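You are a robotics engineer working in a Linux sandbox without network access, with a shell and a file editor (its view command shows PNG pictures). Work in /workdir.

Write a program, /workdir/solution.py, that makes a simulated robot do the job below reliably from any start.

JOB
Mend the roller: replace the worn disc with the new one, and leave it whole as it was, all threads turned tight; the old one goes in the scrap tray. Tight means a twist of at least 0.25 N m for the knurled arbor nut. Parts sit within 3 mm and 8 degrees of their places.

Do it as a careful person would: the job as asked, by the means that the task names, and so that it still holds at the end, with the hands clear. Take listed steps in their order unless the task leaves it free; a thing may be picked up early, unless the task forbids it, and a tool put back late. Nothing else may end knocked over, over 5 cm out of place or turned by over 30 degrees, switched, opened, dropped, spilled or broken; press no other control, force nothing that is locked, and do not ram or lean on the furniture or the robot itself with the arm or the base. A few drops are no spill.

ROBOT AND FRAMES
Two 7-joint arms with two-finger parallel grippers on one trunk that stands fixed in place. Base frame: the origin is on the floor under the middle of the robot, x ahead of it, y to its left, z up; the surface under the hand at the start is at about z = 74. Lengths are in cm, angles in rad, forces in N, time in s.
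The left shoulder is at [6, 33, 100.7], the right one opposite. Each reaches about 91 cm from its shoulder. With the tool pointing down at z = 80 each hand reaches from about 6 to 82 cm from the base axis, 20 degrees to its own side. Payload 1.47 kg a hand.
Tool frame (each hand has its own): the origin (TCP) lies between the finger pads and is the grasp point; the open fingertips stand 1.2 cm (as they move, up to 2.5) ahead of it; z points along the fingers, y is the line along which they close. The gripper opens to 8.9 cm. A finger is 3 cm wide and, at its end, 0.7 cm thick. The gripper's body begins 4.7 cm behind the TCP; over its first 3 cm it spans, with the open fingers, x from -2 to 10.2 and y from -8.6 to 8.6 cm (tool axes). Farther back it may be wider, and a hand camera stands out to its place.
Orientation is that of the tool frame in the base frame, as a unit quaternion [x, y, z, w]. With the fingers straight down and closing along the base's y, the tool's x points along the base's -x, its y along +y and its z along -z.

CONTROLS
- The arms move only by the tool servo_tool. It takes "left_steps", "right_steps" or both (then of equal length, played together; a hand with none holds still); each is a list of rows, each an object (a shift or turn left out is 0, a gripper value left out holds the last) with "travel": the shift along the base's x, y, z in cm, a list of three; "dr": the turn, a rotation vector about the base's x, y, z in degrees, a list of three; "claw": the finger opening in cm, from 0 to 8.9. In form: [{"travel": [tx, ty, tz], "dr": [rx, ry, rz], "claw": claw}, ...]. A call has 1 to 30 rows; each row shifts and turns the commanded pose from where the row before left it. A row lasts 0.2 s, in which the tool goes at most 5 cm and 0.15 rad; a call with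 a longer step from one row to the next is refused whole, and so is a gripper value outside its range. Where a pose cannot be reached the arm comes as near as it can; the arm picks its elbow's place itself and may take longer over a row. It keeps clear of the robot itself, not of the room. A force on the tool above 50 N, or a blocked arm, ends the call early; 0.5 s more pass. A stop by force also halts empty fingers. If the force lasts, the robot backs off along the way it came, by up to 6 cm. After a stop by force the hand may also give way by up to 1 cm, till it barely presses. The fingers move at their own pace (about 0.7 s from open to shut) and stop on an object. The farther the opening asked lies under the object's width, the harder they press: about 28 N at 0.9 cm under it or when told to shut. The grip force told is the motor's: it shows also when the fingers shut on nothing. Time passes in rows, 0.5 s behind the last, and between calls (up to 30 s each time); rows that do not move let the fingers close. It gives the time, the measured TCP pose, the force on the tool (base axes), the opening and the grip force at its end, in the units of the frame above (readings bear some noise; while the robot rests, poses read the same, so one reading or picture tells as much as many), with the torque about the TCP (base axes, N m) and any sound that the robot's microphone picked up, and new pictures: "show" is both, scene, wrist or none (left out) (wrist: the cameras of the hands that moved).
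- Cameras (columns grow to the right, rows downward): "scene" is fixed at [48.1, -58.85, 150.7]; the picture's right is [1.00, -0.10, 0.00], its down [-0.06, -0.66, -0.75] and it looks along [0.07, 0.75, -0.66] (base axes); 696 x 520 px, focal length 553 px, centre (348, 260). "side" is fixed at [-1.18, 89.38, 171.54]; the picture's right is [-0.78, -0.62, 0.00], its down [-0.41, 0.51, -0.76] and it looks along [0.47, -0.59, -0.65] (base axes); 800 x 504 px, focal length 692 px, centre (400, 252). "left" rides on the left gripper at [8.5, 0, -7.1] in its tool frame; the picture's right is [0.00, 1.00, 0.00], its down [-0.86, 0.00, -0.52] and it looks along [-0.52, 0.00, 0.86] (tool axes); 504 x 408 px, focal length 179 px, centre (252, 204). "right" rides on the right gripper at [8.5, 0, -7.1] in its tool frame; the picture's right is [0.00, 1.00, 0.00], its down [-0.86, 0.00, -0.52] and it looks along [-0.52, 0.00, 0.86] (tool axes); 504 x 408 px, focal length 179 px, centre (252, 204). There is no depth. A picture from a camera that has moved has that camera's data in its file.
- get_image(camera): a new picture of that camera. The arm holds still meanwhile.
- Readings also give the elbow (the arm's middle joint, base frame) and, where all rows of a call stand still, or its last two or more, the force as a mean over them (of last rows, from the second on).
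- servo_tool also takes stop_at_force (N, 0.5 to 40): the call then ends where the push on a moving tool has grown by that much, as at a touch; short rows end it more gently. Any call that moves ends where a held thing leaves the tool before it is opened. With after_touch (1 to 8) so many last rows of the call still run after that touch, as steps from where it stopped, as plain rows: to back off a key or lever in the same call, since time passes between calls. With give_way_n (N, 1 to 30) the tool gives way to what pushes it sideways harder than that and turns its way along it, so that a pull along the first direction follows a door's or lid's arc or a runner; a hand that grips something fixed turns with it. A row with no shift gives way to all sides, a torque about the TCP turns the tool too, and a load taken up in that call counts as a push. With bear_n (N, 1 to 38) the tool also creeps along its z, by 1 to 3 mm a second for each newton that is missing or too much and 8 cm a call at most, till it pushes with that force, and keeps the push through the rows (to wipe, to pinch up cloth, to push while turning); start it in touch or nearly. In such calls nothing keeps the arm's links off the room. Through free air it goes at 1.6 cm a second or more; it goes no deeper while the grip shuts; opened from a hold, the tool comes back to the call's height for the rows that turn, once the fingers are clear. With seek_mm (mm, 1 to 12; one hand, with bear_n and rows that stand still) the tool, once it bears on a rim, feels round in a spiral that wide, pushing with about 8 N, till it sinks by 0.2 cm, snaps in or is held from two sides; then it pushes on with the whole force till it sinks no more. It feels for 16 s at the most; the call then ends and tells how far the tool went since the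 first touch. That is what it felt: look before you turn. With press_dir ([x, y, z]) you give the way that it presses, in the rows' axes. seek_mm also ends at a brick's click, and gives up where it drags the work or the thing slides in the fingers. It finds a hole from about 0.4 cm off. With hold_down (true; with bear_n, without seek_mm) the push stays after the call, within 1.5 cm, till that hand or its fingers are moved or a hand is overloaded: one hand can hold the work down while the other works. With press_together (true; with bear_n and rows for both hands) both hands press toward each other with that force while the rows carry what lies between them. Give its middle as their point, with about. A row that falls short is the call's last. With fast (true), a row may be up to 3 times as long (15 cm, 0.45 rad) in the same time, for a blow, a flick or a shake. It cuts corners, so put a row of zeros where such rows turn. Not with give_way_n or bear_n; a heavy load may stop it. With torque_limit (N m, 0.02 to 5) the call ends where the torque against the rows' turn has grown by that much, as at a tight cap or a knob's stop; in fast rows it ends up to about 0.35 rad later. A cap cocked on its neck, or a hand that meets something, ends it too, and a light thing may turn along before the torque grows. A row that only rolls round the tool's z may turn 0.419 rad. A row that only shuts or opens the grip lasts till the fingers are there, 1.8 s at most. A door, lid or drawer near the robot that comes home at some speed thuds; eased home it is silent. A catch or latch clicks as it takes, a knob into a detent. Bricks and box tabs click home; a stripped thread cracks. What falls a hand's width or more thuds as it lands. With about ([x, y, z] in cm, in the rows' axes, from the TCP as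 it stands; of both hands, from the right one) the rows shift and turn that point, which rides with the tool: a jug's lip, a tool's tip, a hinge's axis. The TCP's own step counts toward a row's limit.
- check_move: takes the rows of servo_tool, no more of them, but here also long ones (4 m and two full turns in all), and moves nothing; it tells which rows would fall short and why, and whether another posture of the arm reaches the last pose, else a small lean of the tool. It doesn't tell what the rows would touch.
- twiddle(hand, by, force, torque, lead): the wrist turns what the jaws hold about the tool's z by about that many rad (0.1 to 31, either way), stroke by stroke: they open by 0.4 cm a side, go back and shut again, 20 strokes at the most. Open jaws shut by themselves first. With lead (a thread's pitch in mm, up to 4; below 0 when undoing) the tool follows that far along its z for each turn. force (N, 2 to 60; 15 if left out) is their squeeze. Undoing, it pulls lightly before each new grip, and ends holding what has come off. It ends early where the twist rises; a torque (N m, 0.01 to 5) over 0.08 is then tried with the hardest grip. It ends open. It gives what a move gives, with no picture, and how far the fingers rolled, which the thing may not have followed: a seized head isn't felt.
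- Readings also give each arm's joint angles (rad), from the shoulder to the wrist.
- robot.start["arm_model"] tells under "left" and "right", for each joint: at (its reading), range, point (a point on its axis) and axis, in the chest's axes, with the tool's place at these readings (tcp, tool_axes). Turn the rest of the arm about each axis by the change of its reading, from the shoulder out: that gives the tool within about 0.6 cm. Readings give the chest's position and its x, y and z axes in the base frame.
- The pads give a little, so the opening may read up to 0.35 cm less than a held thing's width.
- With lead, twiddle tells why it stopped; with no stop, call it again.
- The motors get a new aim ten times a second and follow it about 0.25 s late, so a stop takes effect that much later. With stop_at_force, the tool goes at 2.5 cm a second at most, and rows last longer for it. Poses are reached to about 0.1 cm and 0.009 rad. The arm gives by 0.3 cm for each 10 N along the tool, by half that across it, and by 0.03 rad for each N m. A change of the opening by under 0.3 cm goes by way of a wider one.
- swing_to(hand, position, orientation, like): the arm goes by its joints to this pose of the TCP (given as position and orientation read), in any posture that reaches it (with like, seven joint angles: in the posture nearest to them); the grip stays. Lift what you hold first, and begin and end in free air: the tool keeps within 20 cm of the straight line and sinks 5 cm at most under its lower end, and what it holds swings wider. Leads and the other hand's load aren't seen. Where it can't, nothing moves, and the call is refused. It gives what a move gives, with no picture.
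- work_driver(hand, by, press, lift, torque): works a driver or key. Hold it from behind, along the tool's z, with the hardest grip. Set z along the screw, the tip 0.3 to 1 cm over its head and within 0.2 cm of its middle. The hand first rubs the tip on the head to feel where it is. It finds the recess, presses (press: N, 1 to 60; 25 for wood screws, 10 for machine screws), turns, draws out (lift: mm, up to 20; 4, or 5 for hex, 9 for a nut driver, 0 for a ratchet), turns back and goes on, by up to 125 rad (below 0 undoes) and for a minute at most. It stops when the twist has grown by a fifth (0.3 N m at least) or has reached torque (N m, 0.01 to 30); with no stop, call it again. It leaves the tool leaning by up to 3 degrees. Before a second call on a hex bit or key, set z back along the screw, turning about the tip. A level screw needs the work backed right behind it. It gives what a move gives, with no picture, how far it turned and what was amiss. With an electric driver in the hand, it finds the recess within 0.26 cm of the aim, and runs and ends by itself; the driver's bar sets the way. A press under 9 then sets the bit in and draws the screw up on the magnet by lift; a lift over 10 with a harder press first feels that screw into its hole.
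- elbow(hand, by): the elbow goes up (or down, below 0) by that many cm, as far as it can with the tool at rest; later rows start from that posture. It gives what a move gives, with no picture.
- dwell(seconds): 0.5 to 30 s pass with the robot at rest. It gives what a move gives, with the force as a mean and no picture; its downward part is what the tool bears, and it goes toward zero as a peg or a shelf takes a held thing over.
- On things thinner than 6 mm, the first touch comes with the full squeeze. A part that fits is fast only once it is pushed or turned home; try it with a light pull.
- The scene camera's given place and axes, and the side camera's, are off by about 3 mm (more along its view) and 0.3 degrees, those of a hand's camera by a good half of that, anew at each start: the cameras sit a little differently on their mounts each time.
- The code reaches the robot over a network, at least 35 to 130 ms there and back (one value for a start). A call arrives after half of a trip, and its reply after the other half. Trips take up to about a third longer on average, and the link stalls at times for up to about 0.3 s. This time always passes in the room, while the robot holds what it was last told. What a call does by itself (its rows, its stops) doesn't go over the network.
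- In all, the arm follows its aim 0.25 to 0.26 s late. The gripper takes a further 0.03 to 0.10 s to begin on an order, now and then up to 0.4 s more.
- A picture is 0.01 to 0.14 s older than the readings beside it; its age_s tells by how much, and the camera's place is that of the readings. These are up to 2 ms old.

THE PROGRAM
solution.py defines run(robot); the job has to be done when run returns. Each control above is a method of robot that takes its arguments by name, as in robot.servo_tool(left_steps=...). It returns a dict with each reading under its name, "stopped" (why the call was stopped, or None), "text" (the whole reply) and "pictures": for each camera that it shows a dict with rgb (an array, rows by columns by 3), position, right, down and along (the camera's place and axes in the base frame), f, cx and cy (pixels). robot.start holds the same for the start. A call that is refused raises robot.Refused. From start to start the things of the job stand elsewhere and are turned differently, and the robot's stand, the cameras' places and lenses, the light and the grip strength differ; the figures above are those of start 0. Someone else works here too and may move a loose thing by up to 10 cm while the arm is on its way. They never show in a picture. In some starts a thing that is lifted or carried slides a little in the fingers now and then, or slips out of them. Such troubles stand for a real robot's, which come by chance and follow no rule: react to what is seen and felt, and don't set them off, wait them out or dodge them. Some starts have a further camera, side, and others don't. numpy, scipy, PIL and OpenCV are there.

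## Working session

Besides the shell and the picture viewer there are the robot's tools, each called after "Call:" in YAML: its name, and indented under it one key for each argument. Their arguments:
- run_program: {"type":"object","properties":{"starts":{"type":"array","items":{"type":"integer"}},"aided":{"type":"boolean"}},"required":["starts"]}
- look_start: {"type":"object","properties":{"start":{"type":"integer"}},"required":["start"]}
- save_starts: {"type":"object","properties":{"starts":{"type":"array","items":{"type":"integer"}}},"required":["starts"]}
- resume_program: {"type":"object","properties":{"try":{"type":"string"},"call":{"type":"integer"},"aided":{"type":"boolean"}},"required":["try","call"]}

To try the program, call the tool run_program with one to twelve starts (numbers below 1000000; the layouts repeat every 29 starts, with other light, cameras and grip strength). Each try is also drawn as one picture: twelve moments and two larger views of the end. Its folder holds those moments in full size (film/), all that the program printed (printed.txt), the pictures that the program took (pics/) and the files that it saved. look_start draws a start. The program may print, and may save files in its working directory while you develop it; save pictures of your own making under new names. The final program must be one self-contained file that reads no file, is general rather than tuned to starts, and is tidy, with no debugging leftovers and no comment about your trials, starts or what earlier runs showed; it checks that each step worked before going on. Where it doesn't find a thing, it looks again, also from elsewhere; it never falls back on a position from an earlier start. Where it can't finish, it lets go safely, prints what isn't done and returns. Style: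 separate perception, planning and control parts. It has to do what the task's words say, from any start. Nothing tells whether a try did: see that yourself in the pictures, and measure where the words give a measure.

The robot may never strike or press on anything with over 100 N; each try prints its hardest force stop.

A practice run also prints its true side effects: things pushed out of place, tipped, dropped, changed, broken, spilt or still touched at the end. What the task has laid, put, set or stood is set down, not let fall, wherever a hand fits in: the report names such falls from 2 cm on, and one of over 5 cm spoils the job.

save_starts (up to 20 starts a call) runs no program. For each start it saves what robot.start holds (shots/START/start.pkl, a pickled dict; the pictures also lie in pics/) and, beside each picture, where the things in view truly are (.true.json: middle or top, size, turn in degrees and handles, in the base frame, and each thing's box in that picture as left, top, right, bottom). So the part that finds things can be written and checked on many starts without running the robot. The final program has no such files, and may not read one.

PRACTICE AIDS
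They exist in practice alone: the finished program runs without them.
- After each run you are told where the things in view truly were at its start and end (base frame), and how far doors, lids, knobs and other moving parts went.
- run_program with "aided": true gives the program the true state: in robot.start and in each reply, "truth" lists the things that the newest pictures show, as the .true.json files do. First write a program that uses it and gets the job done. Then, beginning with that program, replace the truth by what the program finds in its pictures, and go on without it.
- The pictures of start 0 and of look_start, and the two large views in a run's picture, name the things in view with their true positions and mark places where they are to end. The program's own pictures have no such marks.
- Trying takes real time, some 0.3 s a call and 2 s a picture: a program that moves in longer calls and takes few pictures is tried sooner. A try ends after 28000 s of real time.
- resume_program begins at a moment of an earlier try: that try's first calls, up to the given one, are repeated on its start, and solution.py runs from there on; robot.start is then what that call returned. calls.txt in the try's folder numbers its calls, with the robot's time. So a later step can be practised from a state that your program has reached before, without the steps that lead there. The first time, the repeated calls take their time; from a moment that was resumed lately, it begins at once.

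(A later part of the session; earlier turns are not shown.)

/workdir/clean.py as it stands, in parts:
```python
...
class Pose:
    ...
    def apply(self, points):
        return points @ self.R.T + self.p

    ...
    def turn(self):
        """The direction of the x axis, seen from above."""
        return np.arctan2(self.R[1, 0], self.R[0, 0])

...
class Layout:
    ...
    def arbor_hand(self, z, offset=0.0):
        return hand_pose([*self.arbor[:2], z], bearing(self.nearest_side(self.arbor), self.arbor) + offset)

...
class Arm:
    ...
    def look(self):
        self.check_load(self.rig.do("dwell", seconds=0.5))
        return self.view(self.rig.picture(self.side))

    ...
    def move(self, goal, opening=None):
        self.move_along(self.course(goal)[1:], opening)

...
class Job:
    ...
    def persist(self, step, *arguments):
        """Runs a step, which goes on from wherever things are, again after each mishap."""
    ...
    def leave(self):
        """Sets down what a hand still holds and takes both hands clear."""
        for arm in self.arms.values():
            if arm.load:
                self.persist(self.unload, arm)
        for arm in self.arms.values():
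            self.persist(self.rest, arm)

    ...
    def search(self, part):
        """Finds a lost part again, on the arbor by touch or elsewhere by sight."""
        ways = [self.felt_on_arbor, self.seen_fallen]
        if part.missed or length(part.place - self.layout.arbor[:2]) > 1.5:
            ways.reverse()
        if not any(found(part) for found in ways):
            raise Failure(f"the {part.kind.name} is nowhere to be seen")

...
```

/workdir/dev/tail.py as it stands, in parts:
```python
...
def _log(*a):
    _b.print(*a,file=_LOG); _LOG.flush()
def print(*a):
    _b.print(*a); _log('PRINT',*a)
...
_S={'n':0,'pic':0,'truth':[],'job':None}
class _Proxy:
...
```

```bash
cd /workdir && sed -n '372,471p' runs/020_start2/log.txt | grep -v "dwell\|image" | cut -c1-200; grep "arbor \[" runs/020_start2/log.txt | tail -1
```

```text
#261 t711 l 4r [0.0, 0.0, 1.16] g8.0 -> p[61.44, 13.1, 97.46] h-27.4 lean[6.7, -4.2] F[0.5, 0.1, -1.9] gap4.03 q7 0.4  
     find disc r1.5 () {'height_sd': 0.4, 'tilt_sd': 0.1, 'coloured': False} -> [61.6, 12.98, 95.62] turn 0.4 tilt [3.5, -3.7] sup 0.65  TRUE [61.8, 12.9, 96.0] yaw 1 tilt 3
     held [-0.11, 0.0, 1.83] -> ([-0.04, 0.01, 1.82], '[61.6, 12.98, 95.62] turn 0.4 tilt [3.5, -3.7]')
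#264 t714 l 6r [-0.26, 0.1, -1.59] g4.0 -> p[61.22, 13.27, 95.86] h-25.3 lean[10.0, -7.3] F[-0.3, -0.9, -2.0] gap4.03 q7 0.5  
#265 t717 l 9r [-0.05, -0.06, -0.82] g4.0 -> p[61.13, 13.22, 95.09] h-25.1 lean[10.7, -7.8] F[0.3, 0.1, -2.5] gap4.03 q7 0.5  
#266 t720 l 19r [0.0, 0.0, -1.45] g8.0 -> p[61.11, 13.23, 94.42] h-25.1 lean[10.6, -7.4] F[-0.8, 2.2, -1.3] gap4.03 q7 0.5 STOP stopped in row 14 (left hand): the force on the tool changed by as much 
#267 t722 l 10r [-0.02, 0.04, -0.78] g8.0 -> p[61.1, 13.19, 94.43] h-25.1 lean[10.5, -7.3] F[-1.3, 0.5, -0.1] gap4.03 q7 0.5 STOP stopped in row 7 (left hand): the force on the tool changed by as much
#268 t724 l 10r [0.0, 0.0, -0.79] g8.0 -> p[61.12, 13.31, 94.35] h-25.1 lean[10.5, -7.6] F[-2.1, 1.5, -1.3] gap4.03 q7 0.5 STOP stopped in row 9 (left hand): the force on the tool changed by as much a
#269 t726 l 7r [-0.04, 0.03, 2.0] g8.0 -> p[61.07, 13.13, 96.38] h-25.1 lean[10.8, -7.7] F[-1.0, -0.2, -1.6] gap4.03 q7 0.5  
#270 t728 l 4r [0.0, 0.0, 1.06] g8.0 -> p[61.05, 13.1, 97.41] h-25.1 lean[10.6, -7.6] F[0.4, -0.4, -2.2] gap4.03 q7 0.5  
     find disc r1.5 () {'height_sd': 0.4, 'tilt_sd': 0.1, 'coloured': False} -> [61.33, 12.91, 95.58] turn 2.4 tilt [-1.2, 2.9] sup 0.66  TRUE [61.6, 12.8, 96.0] yaw 3 tilt 3
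     held [-0.04, 0.01, 1.82] -> ([-0.11, -0.0, 1.86], '[61.33, 12.91, 95.58] turn 2.4 tilt [-1.2, 2.9]')
#273 t731 l 6r [0.18, -0.01, -1.52] g4.0 -> p[61.26, 13.15, 95.92] h-29.4 lean[9.2, -5.4] F[-0.1, 0.1, -2.1] gap4.03 q7 0.4  
#274 t733 l 9r [-0.01, -0.05, -0.82] g4.0 -> p[61.31, 12.96, 95.05] h-30.0 lean[9.1, -5.5] F[-0.8, -0.6, -2.6] gap4.03 q7 0.4  
#275 t737 l 17r [0.0, 0.0, -1.35] g8.0 -> p[61.18, 13.15, 94.28] h-29.9 lean[9.0, -5.2] F[-0.5, 0.5, -0.4] gap4.03 q7 0.4 STOP stopped in row 15 (left hand): the force on the tool changed by as much a
#276 t739 l 8r [0.0, 0.0, -0.58] g8.0 -> p[61.19, 13.15, 94.27] h-29.7 lean[9.1, -5.1] F[-2.1, 2.4, -0.8] gap4.03 q7 0.4 STOP stopped in row 8 (left hand): the force on the tool changed by as much as 
#277 t742 l 8r [-0.04, 0.05, -0.57] g8.0 -> p[61.1, 13.26, 93.7] h-29.8 lean[8.9, -5.3] F[-2.9, 3.9, -0.8] gap4.03 q7 0.4  
#278 t744 l 7r [-0.06, 0.08, -2.0] g8.0 -> p[61.08, 13.25, 91.79] h-29.9 lean[9.0, -5.6] F[0.5, 0.8, -1.9] gap4.03 q7 0.4  
#279 t746 l 7r [0.0, 0.0, -2.0] g8.0 -> p[61.07, 13.24, 89.69] h-29.8 lean[9.2, -5.5] F[1.3, 2.2, -2.4] gap4.03 q7 0.4  
#280 t747 l 3r [0.03, 0.04, -0.69] g8.0 -> p[61.06, 13.28, 88.98] h-29.9 lean[9.0, -5.6] F[-0.2, 0.8, -2.4] gap4.03 q7 0.4  
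#281 t749 l 9r [0.0, 0.0, -0.88] g6.0 -> p[61.11, 13.27, 88.24] h-29.9 lean[9.0, -5.6] F[-0.4, 0.6, -0.9] gap4.03 q7 0.4  
#282 t750 l 1r [0.0, 0.0, 0.0] claw 5.4 g- -> p[61.09, 13.27, 88.16] h-29.9 lean[9.0, -5.6] F[0.2, -0.3, 0.4] gap5.40 q7 0.4  
>> feel_top 86.75 0.55
#283 t752 l 4r [0.0, 0.0, 1.92] g10.0 -> p[61.15, 13.23, 90.1] h-29.9 lean[9.1, -5.6] F[0.1, 0.0, 0.4] gap5.43 q7 0.4  
#284 t753 l 3r [0.3, -0.26, 0.0] g- -> p[61.48, 13.0, 90.07] h-19.7 lean[0.0, -0.0] F[-0.4, 0.3, 0.7] gap5.43 q7 0.5  
#285 t754 l 1r [0.0, 0.0, 0.0] claw 2.8 g- -> p[61.48, 12.98, 90.07] h-19.8 lean[0.0, -0.0] F[-0.7, -0.1, 0.7] gap2.85 q7 0.5  
#286 t757 l 14r [-0.03, -0.01, -1.34] g4.0 -> p[61.43, 12.92, 89.29] h-19.8 lean[0.0, -0.0] F[-0.1, -0.1, 0.9] gap2.85 q7 0.5 STOP stopped in row 12 (left hand): the force on the tool changed by as mu
#287 t758 l 2r [0.0, 0.0, 0.6] g10.0 -> p[61.41, 13.04, 89.86] h-19.8 lean[-0.0, -0.1] F[-0.4, 0.0, -0.5] gap2.85 q7 0.5  
     top 86.76
>> put_on spacer
>> pick left spacer
#288 t759 l 3r [0.0, 0.0, 8.12] g- -> p[61.26, 13.03, 98.08] h-19.8 lean[0.1, -0.0] F[0.0, -1.0, -0.1] gap2.85 q7 0.5  
#289 t762 l 10r [-10.73, 17.93, -15.13] claw 6.0 g- -> p[50.68, 30.88, 82.84] h21.2 lean[0.1, -0.3] F[0.7, 0.5, -0.8] gap5.99 q7 1.0  
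     find spacer r2.5 () {} -> [50.4, 30.86, 74.91] turn -18.3 tilt [-0.1, -0.0] sup 0.89  TRUE [50.6, 31.0, 75.0] yaw -19 tilt 0
#292 t766 l 9r [-0.29, -0.01, -4.48] g5.0 -> p[50.44, 30.88, 78.45] h21.2 lean[-0.3, 0.2] F[-0.5, -0.2, 0.9] gap5.99 q7 1.1  
     find spacer r2.5 () {} -> [50.4, 30.91, 74.89] turn -18.6 tilt [-0.3, -0.1] sup 0.84  TRUE [50.6, 31.0, 75.0] yaw -19 tilt 0
#295 t769 l 4r [-0.01, 0.03, -1.93] g5.0 -> p[50.42, 30.91, 76.45] h21.7 lean[0.2, 0.4] F[-0.4, 0.1, 0.2] gap6.05 q7 1.1  
     find spacer r2.5 () {} -> [50.42, 30.91, 74.85] turn -18.6 tilt [-0.4, -0.2] sup 0.82  TRUE [50.6, 31.0, 75.0] yaw -19 tilt 0
#298 t772 l 1r [0.0, 0.0, 0.0] claw 2.6 g- -> p[50.4, 30.89, 76.44] h21.7 lean[0.4, -0.0] F[-0.6, -0.9, 0.7] gap3.95 q7 1.1  
     find spacer r1.0 () {'coloured': False} -> [50.33, 30.86, 74.77] turn -18.7 tilt [-0.2, -0.1] sup 0.79  TRUE [50.5, 30.9, 75.0] yaw -19 tilt 0
>> thread_on spacer
#301 t775 l 4r [0.0, 0.0, 6.51] g- -> p[50.35, 30.84, 82.98] h21.7 lean[-0.0, 0.2] F[-0.4, -0.1, -1.1] gap3.95 q7 1.0  
#302 t778 l 14r [11.19, -17.89, 15.14] g- -> p[61.67, 13.07, 98.14] h-19.5 lean[-0.1, -0.3] F[-0.1, 0.5, -0.6] gap3.95 q7 0.5  
     find spacer r1.5 () {'height_sd': 0.4, 'tilt_sd': 0.1, 'coloured': False} -> [61.43, 13.17, 96.32] turn 0.4 tilt [1.3, -0.3] sup 0.71  TRUE [61.8, 13.0, 96.7] yaw 0 tilt 0
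     held [-0.09, 0.0, 1.67] -> ([-0.09, 0.01, 1.67], '[61.57, 13.12, 96.48] turn 0.6 tilt [0.1, 0.1]')
#305 t783 l 13r [-0.12, -0.15, -3.62] g4.0 -> p[61.45, 12.89, 94.55] h-19.9 lean[-0.0, -0.2] F[0.6, -1.1, -0.2] gap3.95 q7 0.5  
#306 t785 l 9r [0.09, 0.06, -0.82] g4.0 -> p[61.58, 13.02, 93.77] h-19.9 lean[-0.0, -0.2] F[-0.6, 0.2, 0.1] gap3.95 q7 0.5  
#307 t789 l 19r [0.0, 0.0, -1.44] g8.0 -> p[61.5, 13.01, 93.06] h-19.9 lean[-0.0, -0.2] F[-1.0, 0.4, 0.8] gap3.95 q7 0.5 STOP stopped in row 15 (left hand): the force on the tool changed by as much as
#308 t791 l 10r [0.0, 0.0, -0.73] g8.0 -> p[61.5, 13.03, 93.05] h-19.9 lean[-0.0, -0.2] F[0.3, 0.4, 0.7] gap3.95 q7 0.5 STOP stopped in row 9 (left hand): the force on the tool changed by as much as w
#309 t793 l 10r [0.0, 0.0, -0.72] g8.0 -> p[61.49, 13.01, 93.05] h-19.9 lean[-0.0, -0.2] F[-0.7, 0.2, -0.4] gap3.95 q7 0.5 STOP stopped in row 6 (left hand): the force on the tool changed by as much a
#310 t795 l 7r [0.0, 0.0, 2.0] g8.0 -> p[61.62, 12.99, 95.1] h-19.9 lean[-0.0, -0.2] F[0.6, 0.2, 0.1] gap3.95 q7 0.5  
#311 t797 l 4r [0.0, 0.0, 1.03] g8.0 -> p[61.52, 12.94, 96.15] h-19.9 lean[-0.1, -0.3] F[0.1, -0.1, 0.2] gap3.95 q7 0.5  
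     find spacer r1.5 () {'height_sd': 0.4, 'tilt_sd': 0.1, 'coloured': False} -> [61.3, 13.0, 94.33] turn -0.5 tilt [1.6, -0.6] sup 0.65  TRUE [61.6, 12.9, 94.7] yaw 0 tilt 0
     held [-0.09, 0.01, 1.67] -> ([-0.09, 0.01, 1.67], '[61.43, 12.95, 94.49] turn -0.2 tilt [0.1, 0.0]')
#314 t800 l 6r [0.02, 0.02, -1.63] g4.0 -> p[61.5, 13.03, 94.54] h-19.5 lean[-0.0, -0.2] F[-0.2, -1.0, -0.4] gap3.95 q7 0.5  
#315 t802 l 9r [0.04, -0.08, -0.81] g4.0 -> p[61.6, 12.92, 93.71] h-19.3 lean[0.3, -0.3] F[-0.8, 0.6, 0.4] gap3.95 q7 0.5  
#316 t806 l 18r [0.0, 0.0, -1.38] g8.0 -> p[61.53, 12.97, 93.09] h-19.3 lean[0.3, -0.2] F[-0.9, 0.5, 0.2] gap3.95 q7 0.5 STOP stopped in row 14 (left hand): the force on the tool changed by as much as
#317 t808 l 10r [0.0, 0.0, -0.76] g8.0 -> p[61.54, 12.98, 93.08] h-19.3 lean[0.2, -0.2] F[-3.4, 1.2, 1.4] gap3.95 q7 0.5 STOP stopped in row 6 (left hand): the force on the tool changed by as much as 
#318 t810 l 10r [-0.07, 0.02, -0.75] g8.0 -> p[61.49, 12.99, 93.04] h-19.3 lean[0.2, -0.2] F[-2.4, 2.4, 1.6] gap3.95 q7 0.5 STOP stopped in row 8 (left hand): the force on the tool changed by as much 
#319 t812 l 7r [-0.05, 0.05, 2.0] g8.0 -> p[61.47, 12.95, 95.08] h-19.3 lean[0.3, -0.3] F[0.6, 0.1, -1.0] gap3.95 q7 0.5  
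#320 t813 l 4r [0.0, 0.0, 1.05] g8.0 -> p[61.43, 12.98, 96.03] h-19.3 lean[0.3, -0.3] F[0.3, -1.0, -1.9] gap3.95 q7 0.5  
     find spacer r1.5 () {'height_sd': 0.4, 'tilt_sd': 0.1, 'coloured': False} -> [61.22, 13.05, 94.18] turn 0.2 tilt [1.4, -0.7] sup 0.64  TRUE [61.6, 12.9, 94.6] yaw 0 tilt 0
     held [-0.09, 0.01, 1.67] -> ([-0.09, 0.01, 1.68], '[61.35, 13.0, 94.33] turn 0.5 tilt [-0.2, 0.1]')
#323 t816 l 5r [0.11, -0.03, -1.48] g4.0 -> p[61.7, 12.95, 94.67] h-17.4 lean[0.2, -0.1] F[-0.2, -0.2, -0.4] gap3.95 q7 0.5  
#324 t819 l 10r [-0.16, 0.01, -0.94] g4.0 -> p[61.43, 12.93, 93.73] h-17.8 lean[0.2, -0.1] F[-0.1, 1.1, 0.3] gap3.95 q7 0.5  
#325 t823 l 18r [0.0, 0.0, -1.4] g8.0 -> p[61.34, 13.01, 92.97] h-17.8 lean[0.2, -0.1] F[-0.6, 0.3, 0.3] gap3.95 q7 0.5 STOP stopped in row 17 (left hand): the force on the tool changed by as much as 
#326 t825 l 8r [0.0, 0.0, -0.64] g8.0 -> p[61.35, 12.99, 92.99] h-17.8 lean[0.2, -0.1] F[0.4, 0.8, 0.0] gap3.95 q7 0.5 STOP stopped in row 6 (left hand): the force on the tool changed by as much as w 
#327 t827 l 9r [0.0, 0.0, -0.66] g8.0 -> p[61.45, 12.98, 92.96] h-17.7 lean[0.0, 0.1] F[-2.2, 1.7, 1.2] gap3.95 q7 0.5 STOP stopped in row 7 (left hand): the force on the tool changed by as much as w 
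#328 t829 l 7r [-0.04, 0.03, 2.0] g8.0 -> p[61.27, 12.95, 94.93] h-17.7 lean[0.3, -0.4] F[-0.5, 0.7, -0.2] gap3.95 q7 0.5  
#329 t830 l 5r [0.0, 0.0, 1.2] g8.0 -> p[61.27, 12.92, 96.14] h-17.7 lean[0.3, -0.4] F[-0.3, 0.3, -0.6] gap3.95 q7 0.5  
     find spacer r1.5 () {'height_sd': 0.4, 'tilt_sd': 0.1, 'coloured': False} -> [61.06, 12.97, 94.27] turn 2.1 tilt [2.5, -0.6] sup 0.64  TRUE [61.4, 12.9, 94.7] yaw 2 tilt 1
     held [-0.09, 0.01, 1.68] -> ([-0.22, 0.0, 1.82], '[61.06, 12.97, 94.27] turn 2.1 tilt [2.5, -0.6]')
#332 t834 l 5r [0.31, 0.01, -1.41] g4.0 -> p[61.56, 12.98, 94.8] h-21.4 lean[2.4, -1.3] F[1.1, 0.1, 0.1] gap3.95 q7 0.4  
#333 t836 l 10r [0.01, -0.05, -0.91] g4.0 -> p[61.62, 12.92, 93.87] h-21.3 lean[2.8, -1.0] F[-0.1, 0.3, 0.1] gap3.95 q7 0.5  
#334 t840 l 18r [0.0, 0.0, -1.38] g8.0 -> p[61.64, 12.87, 93.31] h-21.3 lean[2.8, -1.0] F[0.5, -0.9, 0.3] gap3.95 q7 0.5 STOP stopped in row 14 (left hand): the force on the tool changed by as much as
#335 t842 l 11r [0.0, 0.0, -0.82] g8.0 -> p[61.65, 12.86, 93.3] h-21.3 lean[2.8, -1.0] F[-0.5, 0.1, 0.4] gap3.95 q7 0.5 STOP stopped in row 8 (left hand): the force on the tool changed by as much as w
#336 t844 l 11r [0.0, 0.0, -0.81] g8.0 -> p[61.64, 12.86, 93.29] h-21.3 lean[2.8, -1.0] F[1.0, 0.0, 0.2] gap3.95 q7 0.5 STOP stopped in row 9 (left hand): the force on the tool changed by as much as w
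#337 t846 l 7r [0.0, 0.0, 2.0] g8.0 -> p[61.62, 12.81, 95.38] h-21.3 lean[2.8, -1.0] F[1.2, -0.1, -0.5] gap3.95 q7 0.4  
#338 t848 l 4r [0.0, 0.0, 0.91] g8.0 -> p[61.63, 12.85, 96.25] h-21.5 lean[2.8, -1.0] F[-0.4, 0.3, -0.2] gap3.95 q7 0.4  
PRINT Trying again: the spacer does not go onto the arbor.
     arbor [61.453, 12.973, 92.954] [[61.467, 13.034], [61.453, 12.956], [61.452, 12.971], [61.424, 12.99], [61.487, 12.973]] [1.2, -0.9, -0.0, 0.6] eye [8.369, 0.1, -7.092]
```

```bash
cd /workdir && cat > dev/bias.py <<'EOF'
import sys,glob,re,numpy as np
for d in sorted(sum([glob.glob('runs/%s_start*'%a) for a in sys.argv[1:]],[])):
    L=open(d+'/log.txt').read().split('\n'); free=[]; firm=[]; tries=[]; h=0
    for l in L:
        m=re.search(r' h(-?[\d.]+) lean',l)
        if m: h=np.radians(float(m[1]))
        m=re.match(r"\s+find (.+?) r([\d.]+) .*-> \[(.*?)\] turn.*TRUE \[(.*?)\] yaw \S+ tilt (\d+)",l)
        if m and int(m[5])<3:
            e=np.array(eval(m[3]))-eval(m[4]); e=np.array([e[0]*np.cos(h)+e[1]*np.sin(h),-e[0]*np.sin(h)+e[1]*np.cos(h),e[2]])
            if abs(e).max()<1: (free if 'tilt_sd' in l else firm if m[2] in('1.0','0.6') else []).append(e)
        if l.startswith('>> thread_on'): tries.append(0); on=True
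        elif l.startswith('>>'): on=False
        elif l.startswith('     held') and on: tries[-1]+=1
    f=lambda v:np.median(v,0).round(2) if v else None
    eye=re.findall(r'eye (\[.*\])','\n'.join(L))[-1]
    print(d[5:].ljust(12),'free',f(free),'firm',f(firm),'tries',tries,eye)
EOF
python3 dev/bias.py 015 019 020; sed -n 1,45p runs/020_start2/log.txt | cut -c1-190
```

```text
015_start10  free [0.05 0.   0.06] firm [-0.01  0.02  0.03] tries [1, 1, 1, 1, 1] [8.603, -0.124, -6.877]
015_start11  free [-0.29  0.01 -0.29] firm [-0.14  0.03 -0.12] tries [1, 1, 1] [8.429, -0.032, -7.151]
015_start12  free [0.05 0.01 0.11] firm [ 0.02 -0.    0.05] tries [1, 0, 1, 1, 1, 1] [8.447, 0.021, -7.233]
015_start13  free [-0.19 -0.02 -0.23] firm [-0.1  -0.02 -0.1 ] tries [] [8.471, -0.035, -7.134]
015_start14  free [-0.22 -0.02 -0.22] firm [-0.16 -0.03 -0.16] tries [1, 1, 1, 1, 1] [8.36, -0.079, -7.102]
015_start15  free [-0.01  0.01 -0.  ] firm [-0.01  0.   -0.02] tries [1, 1, 1, 1, 1] [8.479, 0.074, -7.128]
015_start2   free [-0.32  0.01 -0.32] firm [-0.16  0.02 -0.17] tries [1, 1, 1, 1, 1] [8.387, 0.093, -7.11]
015_start4   free [ 0.04 -0.    0.03] firm [ 0.02 -0.02  0.01] tries [1, 1, 1, 1, 1] [8.503, 0.126, -7.254]
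015_start5   free [-0.09  0.   -0.05] firm [-0.09  0.01 -0.05] tries [1, 1, 1, 1, 1] [8.507, 0.066, -6.985]
015_start7   free [ 0.08 -0.01  0.08] firm [ 0.03 -0.02  0.04] tries [1, 1, 1, 1, 1] [8.538, -0.008, -7.064]
015_start8   free [-0.06  0.   -0.07] firm [-0.05 -0.01 -0.06] tries [1, 1, 1, 0, 1, 0, 2] [8.42, 0.078, -7.019]
015_start9   free [-0.01 -0.01  0.  ] firm [ 0.   -0.01  0.  ] tries [1, 1, 1, 1, 1] [8.511, -0.031, -7.026]
019_start11  free [-0.28  0.02 -0.29] firm [-0.16 -0.02 -0.15] tries [0, 1, 1, 1, 1, 1] [8.41, -0.028, -7.141]
019_start13  free [-0.08  0.01 -0.03] firm [-0.04  0.   -0.02] tries [1, 1, 1, 1, 1] [8.46, -0.045, -7.134]
019_start23  free [-0.04  0.    0.  ] firm [-0.07  0.   -0.02] tries [1, 1, 1, 1, 1] [8.41, -0.108, -7.175]
019_start8   free [-0.04 -0.01 -0.04] firm [-0.03 -0.01 -0.04] tries [1, 1, 1, 1, 1] [8.446, 0.079, -7.033]
020_start0   free [-0.09  0.01 -0.03] firm [-0.07  0.01  0.  ] tries [] [8.346, -0.18, -7.275]
020_start14  free [-0.12  0.02 -0.13] firm [-0.07  0.02 -0.08] tries [] [8.365, -0.079, -7.093]
020_start16  free [-0.3   0.   -0.31] firm [-0.13  0.   -0.14] tries [0] [8.563, 0.045, -6.987]
020_start17  free [-0.04  0.01  0.01] firm [-0.04  0.04  0.02] tries [0, 0] [8.529, 0.024, -7.146]
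020_start2   free [-0.35  0.02 -0.37] firm [-0.2   0.02 -0.22] tries [0, 0, 4, 4, 4, 4, 0, 4, 3, 1, 1, 1] [8.369, 0.1, -7.092]
020_start3   free [-0.22 -0.01 -0.24] firm [ 0.1  -0.    0.08] tries [] [8.408, -0.014, -6.961]
020_start4   free [-0.01  0.    0.01] firm [-0.03  0.01 -0.  ] tries [0, 0, 1, 0, 1, 1, 1, 1] [8.449, 0.11, -7.236]
020_start5   free [-0.05 -0.02 -0.06] firm [-0.05 -0.01 -0.02] tries [0] [8.526, 0.072, -7.023]
020_start7   free [ 0.06 -0.    0.09] firm [0.06 0.   0.03] tries [] [8.536, -0.003, -7.069]
020_start9   free [ 0.06 -0.04  0.07] firm [-0.   -0.04  0.01] tries [] [8.471, -0.029, -7.025]
>> survey
     tray 4 ([62.0, -5.0, 74.4], 8) [([61.5, -5.3, 74.4], 5.0)]
     arbor [60.5, 13.5, 93.0] [] [] eye [8.44, -0.003, -7.05]
>> measure_arbor 
#1 t10 r 30r [-7.35, -26.2, 0.66] g- -> p[30.63, -35.94, 111.92] h2.3 lean[-0.2, -0.0] F[0.0, -0.6, -0.6] gap8.86 q7 -0.1  
#2 t11 r 6r [-0.59, -2.1, 0.05] g- -> p[29.91, -38.0, 112.06] h-11.5 lean[-0.2, 0.1] F[0.4, -0.6, -0.4] gap8.86 q7 0.0  
#3 t18 l 30r [27.12, -6.95, -20.01] claw 8.9 g- -> p[60.45, 13.44, 98.96] h-19.5 lean[0.0, 0.1] F[0.0, 0.2, -0.6] gap8.87 q7 -0.1  
#4 t19 l dwell g- -> p[60.44, 13.45, 98.97] h-19.5 lean[0.0, 0.1] F[-0.6, 0.5, -0.4] gap8.87 q7 -0.1  
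#5 image left
     find nut r4.5 () {'height_sd': 0.6} -> [61.45, 13.09, 92.9] turn -0.1 tilt [0.1, -0.0] sup 0.73  TRUE [61.5, 13.0, 93.0] yaw 0 tilt 0
>> feel_top 93.4 2.0
#6 t21 l 2r [1.01, -0.36, -0.07] claw 2.8 g- -> p[61.55, 13.02, 98.9] h-19.9 lean[0.0, 0.1] F[-0.7, -0.4, -0.3] gap2.76 q7 -0.2  
#7 t21 l 1r [0.0, 0.0, 0.0] g10.0 -> p[61.54, 13.01, 98.91] h-19.9 lean[0.0, 0.1] F[0.5, -0.4, 0.0] gap2.76 q7 -0.2  
#8 t23 l 5r [-0.09, 0.08, -2.38] g4.0 -> p[61.31, 13.15, 96.49] h-19.9 lean[0.0, 0.1] F[0.2, 0.3, 0.7] gap2.76 q7 -0.2  
#9 t26 l 26r [0.14, -0.06, -2.56] g4.0 -> p[61.45, 13.24, 95.48] h-19.9 lean[0.0, 0.1] F[0.1, 0.5, 0.5] gap2.76 q7 -0.2 STOP stopped in row 14 (left hand): the force on the tool changed by a
#10 t27 l 2r [0.0, 0.0, 0.6] g10.0 -> p[61.52, 13.28, 96.08] h-19.8 lean[0.0, 0.1] F[0.7, 0.3, 0.1] gap2.76 q7 -0.2  
     top 92.95
#11 t29 l 1r [0.0, 0.0, 0.0] claw 8.9 g- -> p[61.52, 13.27, 96.07] h-19.9 lean[0.0, 0.1] F[0.5, 0.4, 0.9] gap8.88 q7 -0.2  
#12 t30 l 1r [-0.07, -0.18, -0.12] g5.0 -> p[61.42, 13.06, 95.93] h-19.5 lean[0.3, -0.4] F[0.0, -0.9, 0.2] gap8.88 q7 -0.2  
#13 t32 l 9r [0.03, 0.03, -1.08] g- -> p[61.47, 13.01, 94.79] h-65.9 lean[-0.3, 0.2] F[-0.3, -0.4, -0.4] gap8.88 q7 -0.9  
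#14 t33 l dwell g- -> p[61.46, 13.01, 94.8] h-65.8 lean[-0.3, 0.2] F[0.1, 0.0, -0.3] gap8.88 q7 -0.9  
#15 image left
#16 t37 l 15r [-0.01, 0.08, 0.05] g- -> p[61.44, 13.2, 94.94] h-145.6 lean[0.2, 0.1] F[0.0, -0.1, -0.8] gap8.88 q7 -2.3  
#17 t38 l dwell g- -> p[61.44, 13.19, 94.91] h-145.6 lean[0.2, 0.2] F[-0.4, -0.3, -0.3] gap8.88 q7 -2.3  
#18 image left
#19 t45 l 30r [0.01, -0.09, -0.05] g- -> p[61.43, 13.1, 94.91] h21.9 lean[0.1, 0.2] F[0.3, 0.7, 0.3] gap8.88 q7 0.5  
#20 t46 l 3r [0.0, -0.0, -0.0] g- -> p[61.42, 13.23, 94.84] h25.9 lean[0.1, 0.1] F[0.2, 0.3, -0.1] gap8.88 q7 0.6  
#21 t47 l dwell g- -> p[61.42, 13.22, 94.84] h25.9 lean[0.1, 0.1] F[-0.1, 0.2, -0.2] gap8.88 q7 0.6  
#22 image left
#23 t51 l 16r [0.03, -0.13, 0.01] g- -> p[61.32, 13.06, 94.93] h106.4 lean[0.2, 0.0] F[-0.8, 0.7, 0.7] gap8.88 q7 1.9  
#24 t52 l dwell g- -> p[61.33, 13.05, 94.95] h106.4 lean[0.1, -0.1] F[0.3, 0.1, 1.1] gap8.88 q7 1.9  
#25 image left
     find nut r1.8 (0.4,) {} -> [61.54, 13.16, 92.77] turn 1.3 tilt [0.1, -0.2] sup 0.85  TRUE [61.5, 13.0, 93.0] yaw 0 tilt 0
     find nut r1.8 (0.4,) {} -> [61.59, 12.98, 92.71] turn 0.6 tilt [-0.1, -0.1] sup 0.76  TRUE [61.5, 13.0, 93.0] yaw 0 tilt 0
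     find nut r1.8 (0.4,) {} -> [61.37, 13.1, 92.76] turn 2.4 tilt [0.0, 0.1] sup 0.58  TRUE [61.5, 13.0, 93.0] yaw 0 tilt 0
     find nut r1.8 (0.4,) {} -> [61.38, 12.95, 92.78] turn 13.7 tilt [-0.2, 0.2] sup 0.67  TRUE [61.5, 13.0, 93.0] yaw 0 tilt 0
     find nut r0.5 (0.15,) {} -> [61.42, 13.17, 92.83] turn 5.3 tilt [0.1, -0.1] sup 0.85  TRUE [61.5, 13.0, 93.0] yaw 0 tilt 0
     find nut r0.5 (0.15,) {} -> [61.58, 13.11, 92.77] turn -0.6 tilt [-0.1, -0.1] sup 0.76  TRUE [61.5, 13.0, 93.0] yaw 0 tilt 0
     find nut r0.5 (0.15,) {} -> [61.36, 12.98, 92.82] turn -1.4 tilt [0.0, 0.1] sup 0.58  TRUE [61.5, 13.0, 93.0] yaw 0 tilt 0
     find nut r0.5 (0.15,) {} -> [61.51, 12.91, 92.83] turn 5.4 tilt [-0.1, 0.3] sup 0.67  TRUE [61.5, 13.0, 93.0] yaw 0 tilt 0
     plate 5.3
     arbor [61.467, 13.034, 92.954] [[61.467, 13.034]] [] eye [8.369, 0.1, -7.092]
>> take_off nut
>> unscrew nut
#26 t62 l 24r [0.14, -0.02, 0.0] g- -> p[61.6, 13.01, 94.89] h-19.8 lean[0.0, 0.2] F[0.9, -0.7, 0.3] gap8.88 q7 -0.2  
```

```bash
cd /workdir && cat > exp/calib.py <<'EOF'

def _exp(robot):
    job = Job(robot); views = job.persist(job.survey); job.persist(job.measure_arbor, views); L = job.layout; A=job.worker
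    for x,y,z in ((4,4,1.9),(4,-4,1.9),(5,0,1.9),(4,7,1.9),(4,-7,1.9),(0,0,4.5),(0,0,1.9)):
        h=L.arbor_hand(L.arbor[2]+z); A.move(Pose(h.R,h.apply(np.array([-x,-y,0.0])))); A.look()
    job.leave()
def run(robot):
    _S['truth']=robot.start.get('truth')
    try: _exp(_Proxy(robot))
    except Exception: _log(_tb.format_exc())
EOF
cat clean.py dev/tail.py exp/calib.py > solution.py
```

```text
(no output)
```

Call:
run_program:
  starts: [2,11,16,14,12,7,10,13,3,9]
  aided: true

```text
start 2: the program ran to its end; ended at 81 s after 47 calls; force stops 0; side effects: none; picture: runs/021_start2/film.png
truly, at the start (base frame, cm): disc middle [61.5, 13.0, 79.3], turned -90.0 degrees; disc middle [61.5, 13.0, 82.5], turned -90.0 degrees; disc middle [62.3, 31.9, 75.1], turned -65.0 degrees; disc middle [61.5, 13.0, 88.9], turned -90.0 degrees; roller flange middle [61.5, 13.0, 90.5], turned -90.0 degrees; knurled arbor nut middle [61.5, 13.0, 92.0], turned -90.0 degrees; worn disc middle [61.5, 13.0, 85.7], turned -90.0 degrees; scrap top [61.5, -5.3, 74.4], turned -85.0 degrees; scrap tray middle [61.5, -5.3, 75.7], turned -85.0 degrees
truly, at the end (base frame, cm): disc middle [61.5, 13.0, 79.3], turned -90.0 degrees; disc middle [61.5, 13.0, 82.5], turned -90.0 degrees; disc middle [62.3, 31.9, 75.1], turned -65.0 degrees; disc middle [61.5, 13.0, 88.9], turned -90.0 degrees; roller flange middle [61.5, 13.0, 90.5], turned -90.0 degrees; knurled arbor nut middle [61.5, 13.0, 92.0], turned -90.0 degrees; worn disc middle [61.5, 13.0, 85.7], turned -90.0 degrees; scrap top [61.5, -5.3, 74.4], turned -85.0 degrees

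start 11: the program ran to its end; ended at 82 s after 48 calls; force stops 0; side effects: none; picture: runs/021_start11/film.png
truly, at the start (base frame, cm): disc middle [51.5, 13.0, 79.3], turned -90.0 degrees; disc middle [51.5, 13.0, 82.5], turned -90.0 degrees; disc middle [56.4, 36.0, 75.1], turned 40.0 degrees; disc middle [51.5, 13.0, 88.9], turned -90.0 degrees; roller flange middle [51.5, 13.0, 90.5], turned -90.0 degrees; knurled arbor nut middle [51.5, 13.0, 92.0], turned -90.0 degrees; worn disc middle [51.5, 13.0, 85.7], turned -90.0 degrees; scrap top [62.1, -7.4, 74.4], turned -88.0 degrees
truly, at the end (base frame, cm): disc middle [51.5, 13.0, 79.3], turned -90.0 degrees; disc middle [51.5, 13.0, 82.5], turned -90.0 degrees; disc middle [56.4, 36.0, 75.1], turned 40.0 degrees; disc middle [51.5, 13.0, 88.9], turned -90.0 degrees; roller flange middle [51.5, 13.0, 90.5], turned -90.0 degrees; knurled arbor nut middle [51.5, 13.0, 92.0], turned -90.0 degrees; worn disc middle [51.5, 13.0, 85.7], turned -90.0 degrees

start 16: the program ran to its end; ended at 82 s after 46 calls; force stops 0; side effects: none; picture: runs/021_start16/film.png
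truly, at the start (base frame, cm): disc middle [66.5, 8.0, 79.3], turned -90.0 degrees; disc middle [66.5, 8.0, 82.5], turned -90.0 degrees; disc middle [69.2, 25.9, 75.1], turned 38.0 degrees; disc middle [66.5, 8.0, 88.9], turned -90.0 degrees; roller flange middle [66.5, 8.0, 90.5], turned -90.0 degrees; knurled arbor nut middle [66.5, 8.0, 92.0], turned -90.0 degrees; worn disc middle [66.5, 8.0, 85.7], turned -90.0 degrees; scrap top [72.5, -15.8, 74.4], turned -126.0 degrees
truly, at the end (base frame, cm): disc middle [66.5, 8.0, 79.3], turned -90.0 degrees; disc middle [66.5, 8.0, 82.5], turned -90.0 degrees; disc middle [69.2, 25.9, 75.1], turned 38.0 degrees; disc middle [66.5, 8.0, 88.9], turned -90.0 degrees; roller flange middle [66.5, 8.0, 90.5], turned -90.0 degrees; knurled arbor nut middle [66.5, 8.0, 92.0], turned -90.0 degrees; worn disc middle [66.5, 8.0, 85.7], turned -90.0 degrees; scrap top [72.5, -15.8, 74.4], turned -126.0 degrees

start 14: the program ran to its end; ended at 80 s after 48 calls; force stops 0; side effects: none; picture: runs/021_start14/film.png
truly, at the start (base frame, cm): disc middle [51.5, -27.0, 79.3], turned -90.0 degrees; disc middle [51.5, -27.0, 82.5], turned -90.0 degrees; disc middle [51.2, -1.8, 75.1], turned -178.0 degrees; disc middle [51.5, -27.0, 88.9], turned -90.0 degrees; roller flange middle [51.5, -27.0, 90.5], turned -90.0 degrees; knurled arbor nut middle [51.5, -27.0, 92.0], turned -90.0 degrees; worn disc middle [51.5, -27.0, 85.7], turned -90.0 degrees; scrap top [47.6, -47.6, 74.4], turned -110.0 degrees; scrap tray middle [47.6, -47.6, 75.7], turned -110.0 degrees
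truly, at the end (base frame, cm): disc middle [51.5, -27.0, 79.3], turned -90.0 degrees; disc middle [51.5, -27.0, 82.5], turned -90.0 degrees; disc middle [51.2, -1.8, 75.1], turned -178.0 degrees; disc middle [51.5, -27.0, 88.9], turned -90.0 degrees; roller flange middle [51.5, -27.0, 90.5], turned -90.0 degrees; knurled arbor nut middle [51.5, -27.0, 92.0], turned -90.0 degrees; worn disc middle [51.5, -27.0, 85.7], turned -90.0 degrees; scrap top [47.6, -47.6, 74.4], turned -110.0 degrees; scrap tray middle [47.6, -47.6, 75.7], turned -110.0 degrees

start 12: the program ran to its end; ended at 81 s after 47 calls; force stops 0; side effects: none; picture: runs/021_start12/film.png
truly, at the start (base frame, cm): disc middle [66.5, 8.0, 79.3], turned -90.0 degrees; disc middle [66.5, 8.0, 82.5], turned -90.0 degrees; disc middle [68.4, 26.9, 75.1], turned -57.0 degrees; disc middle [66.5, 8.0, 88.9], turned -90.0 degrees; roller flange middle [66.5, 8.0, 90.5], turned -90.0 degrees; knurled arbor nut middle [66.5, 8.0, 92.0], turned -90.0 degrees; worn disc middle [66.5, 8.0, 85.7], turned -90.0 degrees; scrap top [74.8, -18.2, 74.4], turned -112.0 degrees
truly, at the end (base frame, cm): disc middle [66.5, 8.0, 79.3], turned -90.0 degrees; disc middle [66.5, 8.0, 82.5], turned -90.0 degrees; disc middle [68.4, 26.9, 75.1], turned -57.0 degrees; disc middle [66.5, 8.0, 88.9], turned -90.0 degrees; roller flange middle [66.5, 8.0, 90.5], turned -90.0 degrees; knurled arbor nut middle [66.5, 8.0, 92.0], turned -90.0 degrees; worn disc middle [66.5, 8.0, 85.7], turned -90.0 degrees; scrap top [74.8, -18.2, 74.4], turned -112.0 degrees

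start 7: the program ran to its end; ended at 81 s after 48 calls; force stops 0; side effects: none; picture: runs/021_start7/film.png
truly, at the start (base frame, cm): disc middle [56.5, 8.0, 79.3], turned -90.0 degrees; disc middle [56.5, 8.0, 82.5], turned -90.0 degrees; disc middle [58.4, 25.6, 75.1], turned 153.0 degrees; disc middle [56.5, 8.0, 88.9], turned -90.0 degrees; roller flange middle [56.5, 8.0, 90.5], turned -90.0 degrees; knurled arbor nut middle [56.5, 8.0, 92.0], turned -90.0 degrees; worn disc middle [56.5, 8.0, 85.7], turned -90.0 degrees; scrap top [73.3, -10.0, 74.4], turned -98.0 degrees
truly, at the end (base frame, cm): disc middle [56.5, 8.0, 79.3], turned -90.0 degrees; disc middle [56.5, 8.0, 82.5], turned -90.0 degrees; disc middle [58.4, 25.6, 75.1], turned 153.0 degrees; disc middle [56.5, 8.0, 88.9], turned -90.0 degrees; roller flange middle [56.5, 8.0, 90.5], turned -90.0 degrees; knurled arbor nut middle [56.5, 8.0, 92.0], turned -90.0 degrees; worn disc middle [56.5, 8.0, 85.7], turned -90.0 degrees; scrap top [73.3, -10.0, 74.4], turned -98.0 degrees

start 10: the program ran to its end; ended at 82 s after 47 calls; force stops 0; side effects: none; picture: runs/021_start10/film.png
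truly, at the start (base frame, cm): disc middle [56.5, 28.0, 79.3], turned -90.0 degrees; disc middle [56.5, 28.0, 82.5], turned -90.0 degrees; disc middle [40.6, 40.8, 75.1], turned 101.0 degrees; disc middle [56.5, 28.0, 88.9], turned -90.0 degrees; roller flange middle [56.5, 28.0, 90.5], turned -90.0 degrees; knurled arbor nut middle [56.5, 28.0, 92.0], turned -90.0 degrees; worn disc middle [56.5, 28.0, 85.7], turned -90.0 degrees; scrap top [55.2, 1.3, 74.4], turned -62.0 degrees; scrap tray middle [55.2, 1.3, 75.7], turned -62.0 degrees
truly, at the end (base frame, cm): disc middle [56.5, 28.0, 79.3], turned -90.0 degrees; disc middle [56.5, 28.0, 82.5], turned -90.0 degrees; disc middle [40.6, 40.8, 75.1], turned 101.0 degrees; disc middle [56.5, 28.0, 88.9], turned -90.0 degrees; roller flange middle [56.5, 28.0, 90.5], turned -90.0 degrees; knurled arbor nut middle [56.5, 28.0, 92.0], turned -90.0 degrees; worn disc middle [56.5, 28.0, 85.7], turned -90.0 degrees; scrap top [55.2, 1.3, 74.4], turned -62.0 degrees

start 13: the program ran to its end; ended at 80 s after 46 calls; force stops 0; side effects: none; picture: runs/021_start13/film.png
truly, at the start (base frame, cm): disc middle [56.5, 8.0, 79.3], turned -90.0 degrees; disc middle [56.5, 8.0, 82.5], turned -90.0 degrees; disc middle [60.1, 36.6, 75.1], turned 124.0 degrees; disc middle [56.5, 8.0, 88.9], turned -90.0 degrees; roller flange middle [56.5, 8.0, 90.5], turned -90.0 degrees; knurled arbor nut middle [56.5, 8.0, 92.0], turned -90.0 degrees; worn disc middle [56.5, 8.0, 85.7], turned -90.0 degrees; scrap top [52.9, -12.6, 74.4], turned -113.0 degrees; scrap tray middle [52.9, -12.6, 75.7], turned -113.0 degrees
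truly, at the end (base frame, cm): disc middle [56.5, 8.0, 79.3], turned -90.0 degrees; disc middle [56.5, 8.0, 82.5], turned -90.0 degrees; disc middle [60.1, 36.6, 75.1], turned 124.0 degrees; disc middle [56.5, 8.0, 88.9], turned -90.0 degrees; roller flange middle [56.5, 8.0, 90.5], turned -90.0 degrees; knurled arbor nut middle [56.5, 8.0, 92.0], turned -90.0 degrees; worn disc middle [56.5, 8.0, 85.7], turned -90.0 degrees; scrap top [52.9, -12.6, 74.4], turned -113.0 degrees

start 3: the program ran to its end; ended at 80 s after 47 calls; force stops 0; side effects: none; picture: runs/021_start3/film.png
truly, at the start (base frame, cm): disc middle [51.5, -27.0, 79.3], turned -90.0 degrees; disc middle [51.5, -27.0, 82.5], turned -90.0 degrees; disc middle [57.4, -7.4, 75.1], turned -25.0 degrees; disc middle [51.5, -27.0, 88.9], turned -90.0 degrees; roller flange middle [51.5, -27.0, 90.5], turned -90.0 degrees; knurled arbor nut middle [51.5, -27.0, 92.0], turned -90.0 degrees; worn disc middle [51.5, -27.0, 85.7], turned -90.0 degrees; scrap top [66.9, -44.5, 74.4], turned -90.0 degrees
truly, at the end (base frame, cm): disc middle [51.5, -27.0, 79.3], turned -90.0 degrees; disc middle [51.5, -27.0, 82.5], turned -90.0 degrees; disc middle [57.4, -7.4, 75.1], turned -25.0 degrees; disc middle [51.5, -27.0, 88.9], turned -90.0 degrees; roller flange middle [51.5, -27.0, 90.5], turned -90.0 degrees; knurled arbor nut middle [51.5, -27.0, 92.0], turned -90.0 degrees; worn disc middle [51.5, -27.0, 85.7], turned -90.0 degrees; scrap top [66.9, -44.5, 74.4], turned -90.0 degrees

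start 9: the program ran to its end; ended at 85 s after 48 calls; force stops 0; side effects: none; picture: runs/021_start9/film.png
truly, at the start (base frame, cm): disc middle [51.5, -17.0, 79.3], turned -90.0 degrees; disc middle [51.5, -17.0, 82.5], turned -90.0 degrees; disc middle [42.3, -0.7, 75.1], turned -116.0 degrees; disc middle [51.5, -17.0, 88.9], turned -90.0 degrees; roller flange middle [51.5, -17.0, 90.5], turned -90.0 degrees; knurled arbor nut middle [51.5, -17.0, 92.0], turned -90.0 degrees; worn disc middle [51.5, -17.0, 85.7], turned -90.0 degrees; scrap top [42.1, -38.7, 74.4], turned -89.0 degrees; scrap tray middle [42.1, -38.7, 75.7], turned -89.0 degrees
truly, at the end (base frame, cm): disc middle [51.5, -17.0, 79.3], turned -90.0 degrees; disc middle [51.5, -17.0, 82.5], turned -90.0 degrees; disc middle [42.3, -0.7, 75.1], turned -116.0 degrees; disc middle [51.5, -17.0, 88.9], turned -90.0 degrees; roller flange middle [51.5, -17.0, 90.5], turned -90.0 degrees; knurled arbor nut middle [51.5, -17.0, 92.0], turned -90.0 degrees; worn disc middle [51.5, -17.0, 85.7], turned -90.0 degrees; scrap top [42.1, -38.7, 74.4], turned -89.0 degrees; scrap tray middle [42.1, -38.7, 75.7], turned -89.0 degrees
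```

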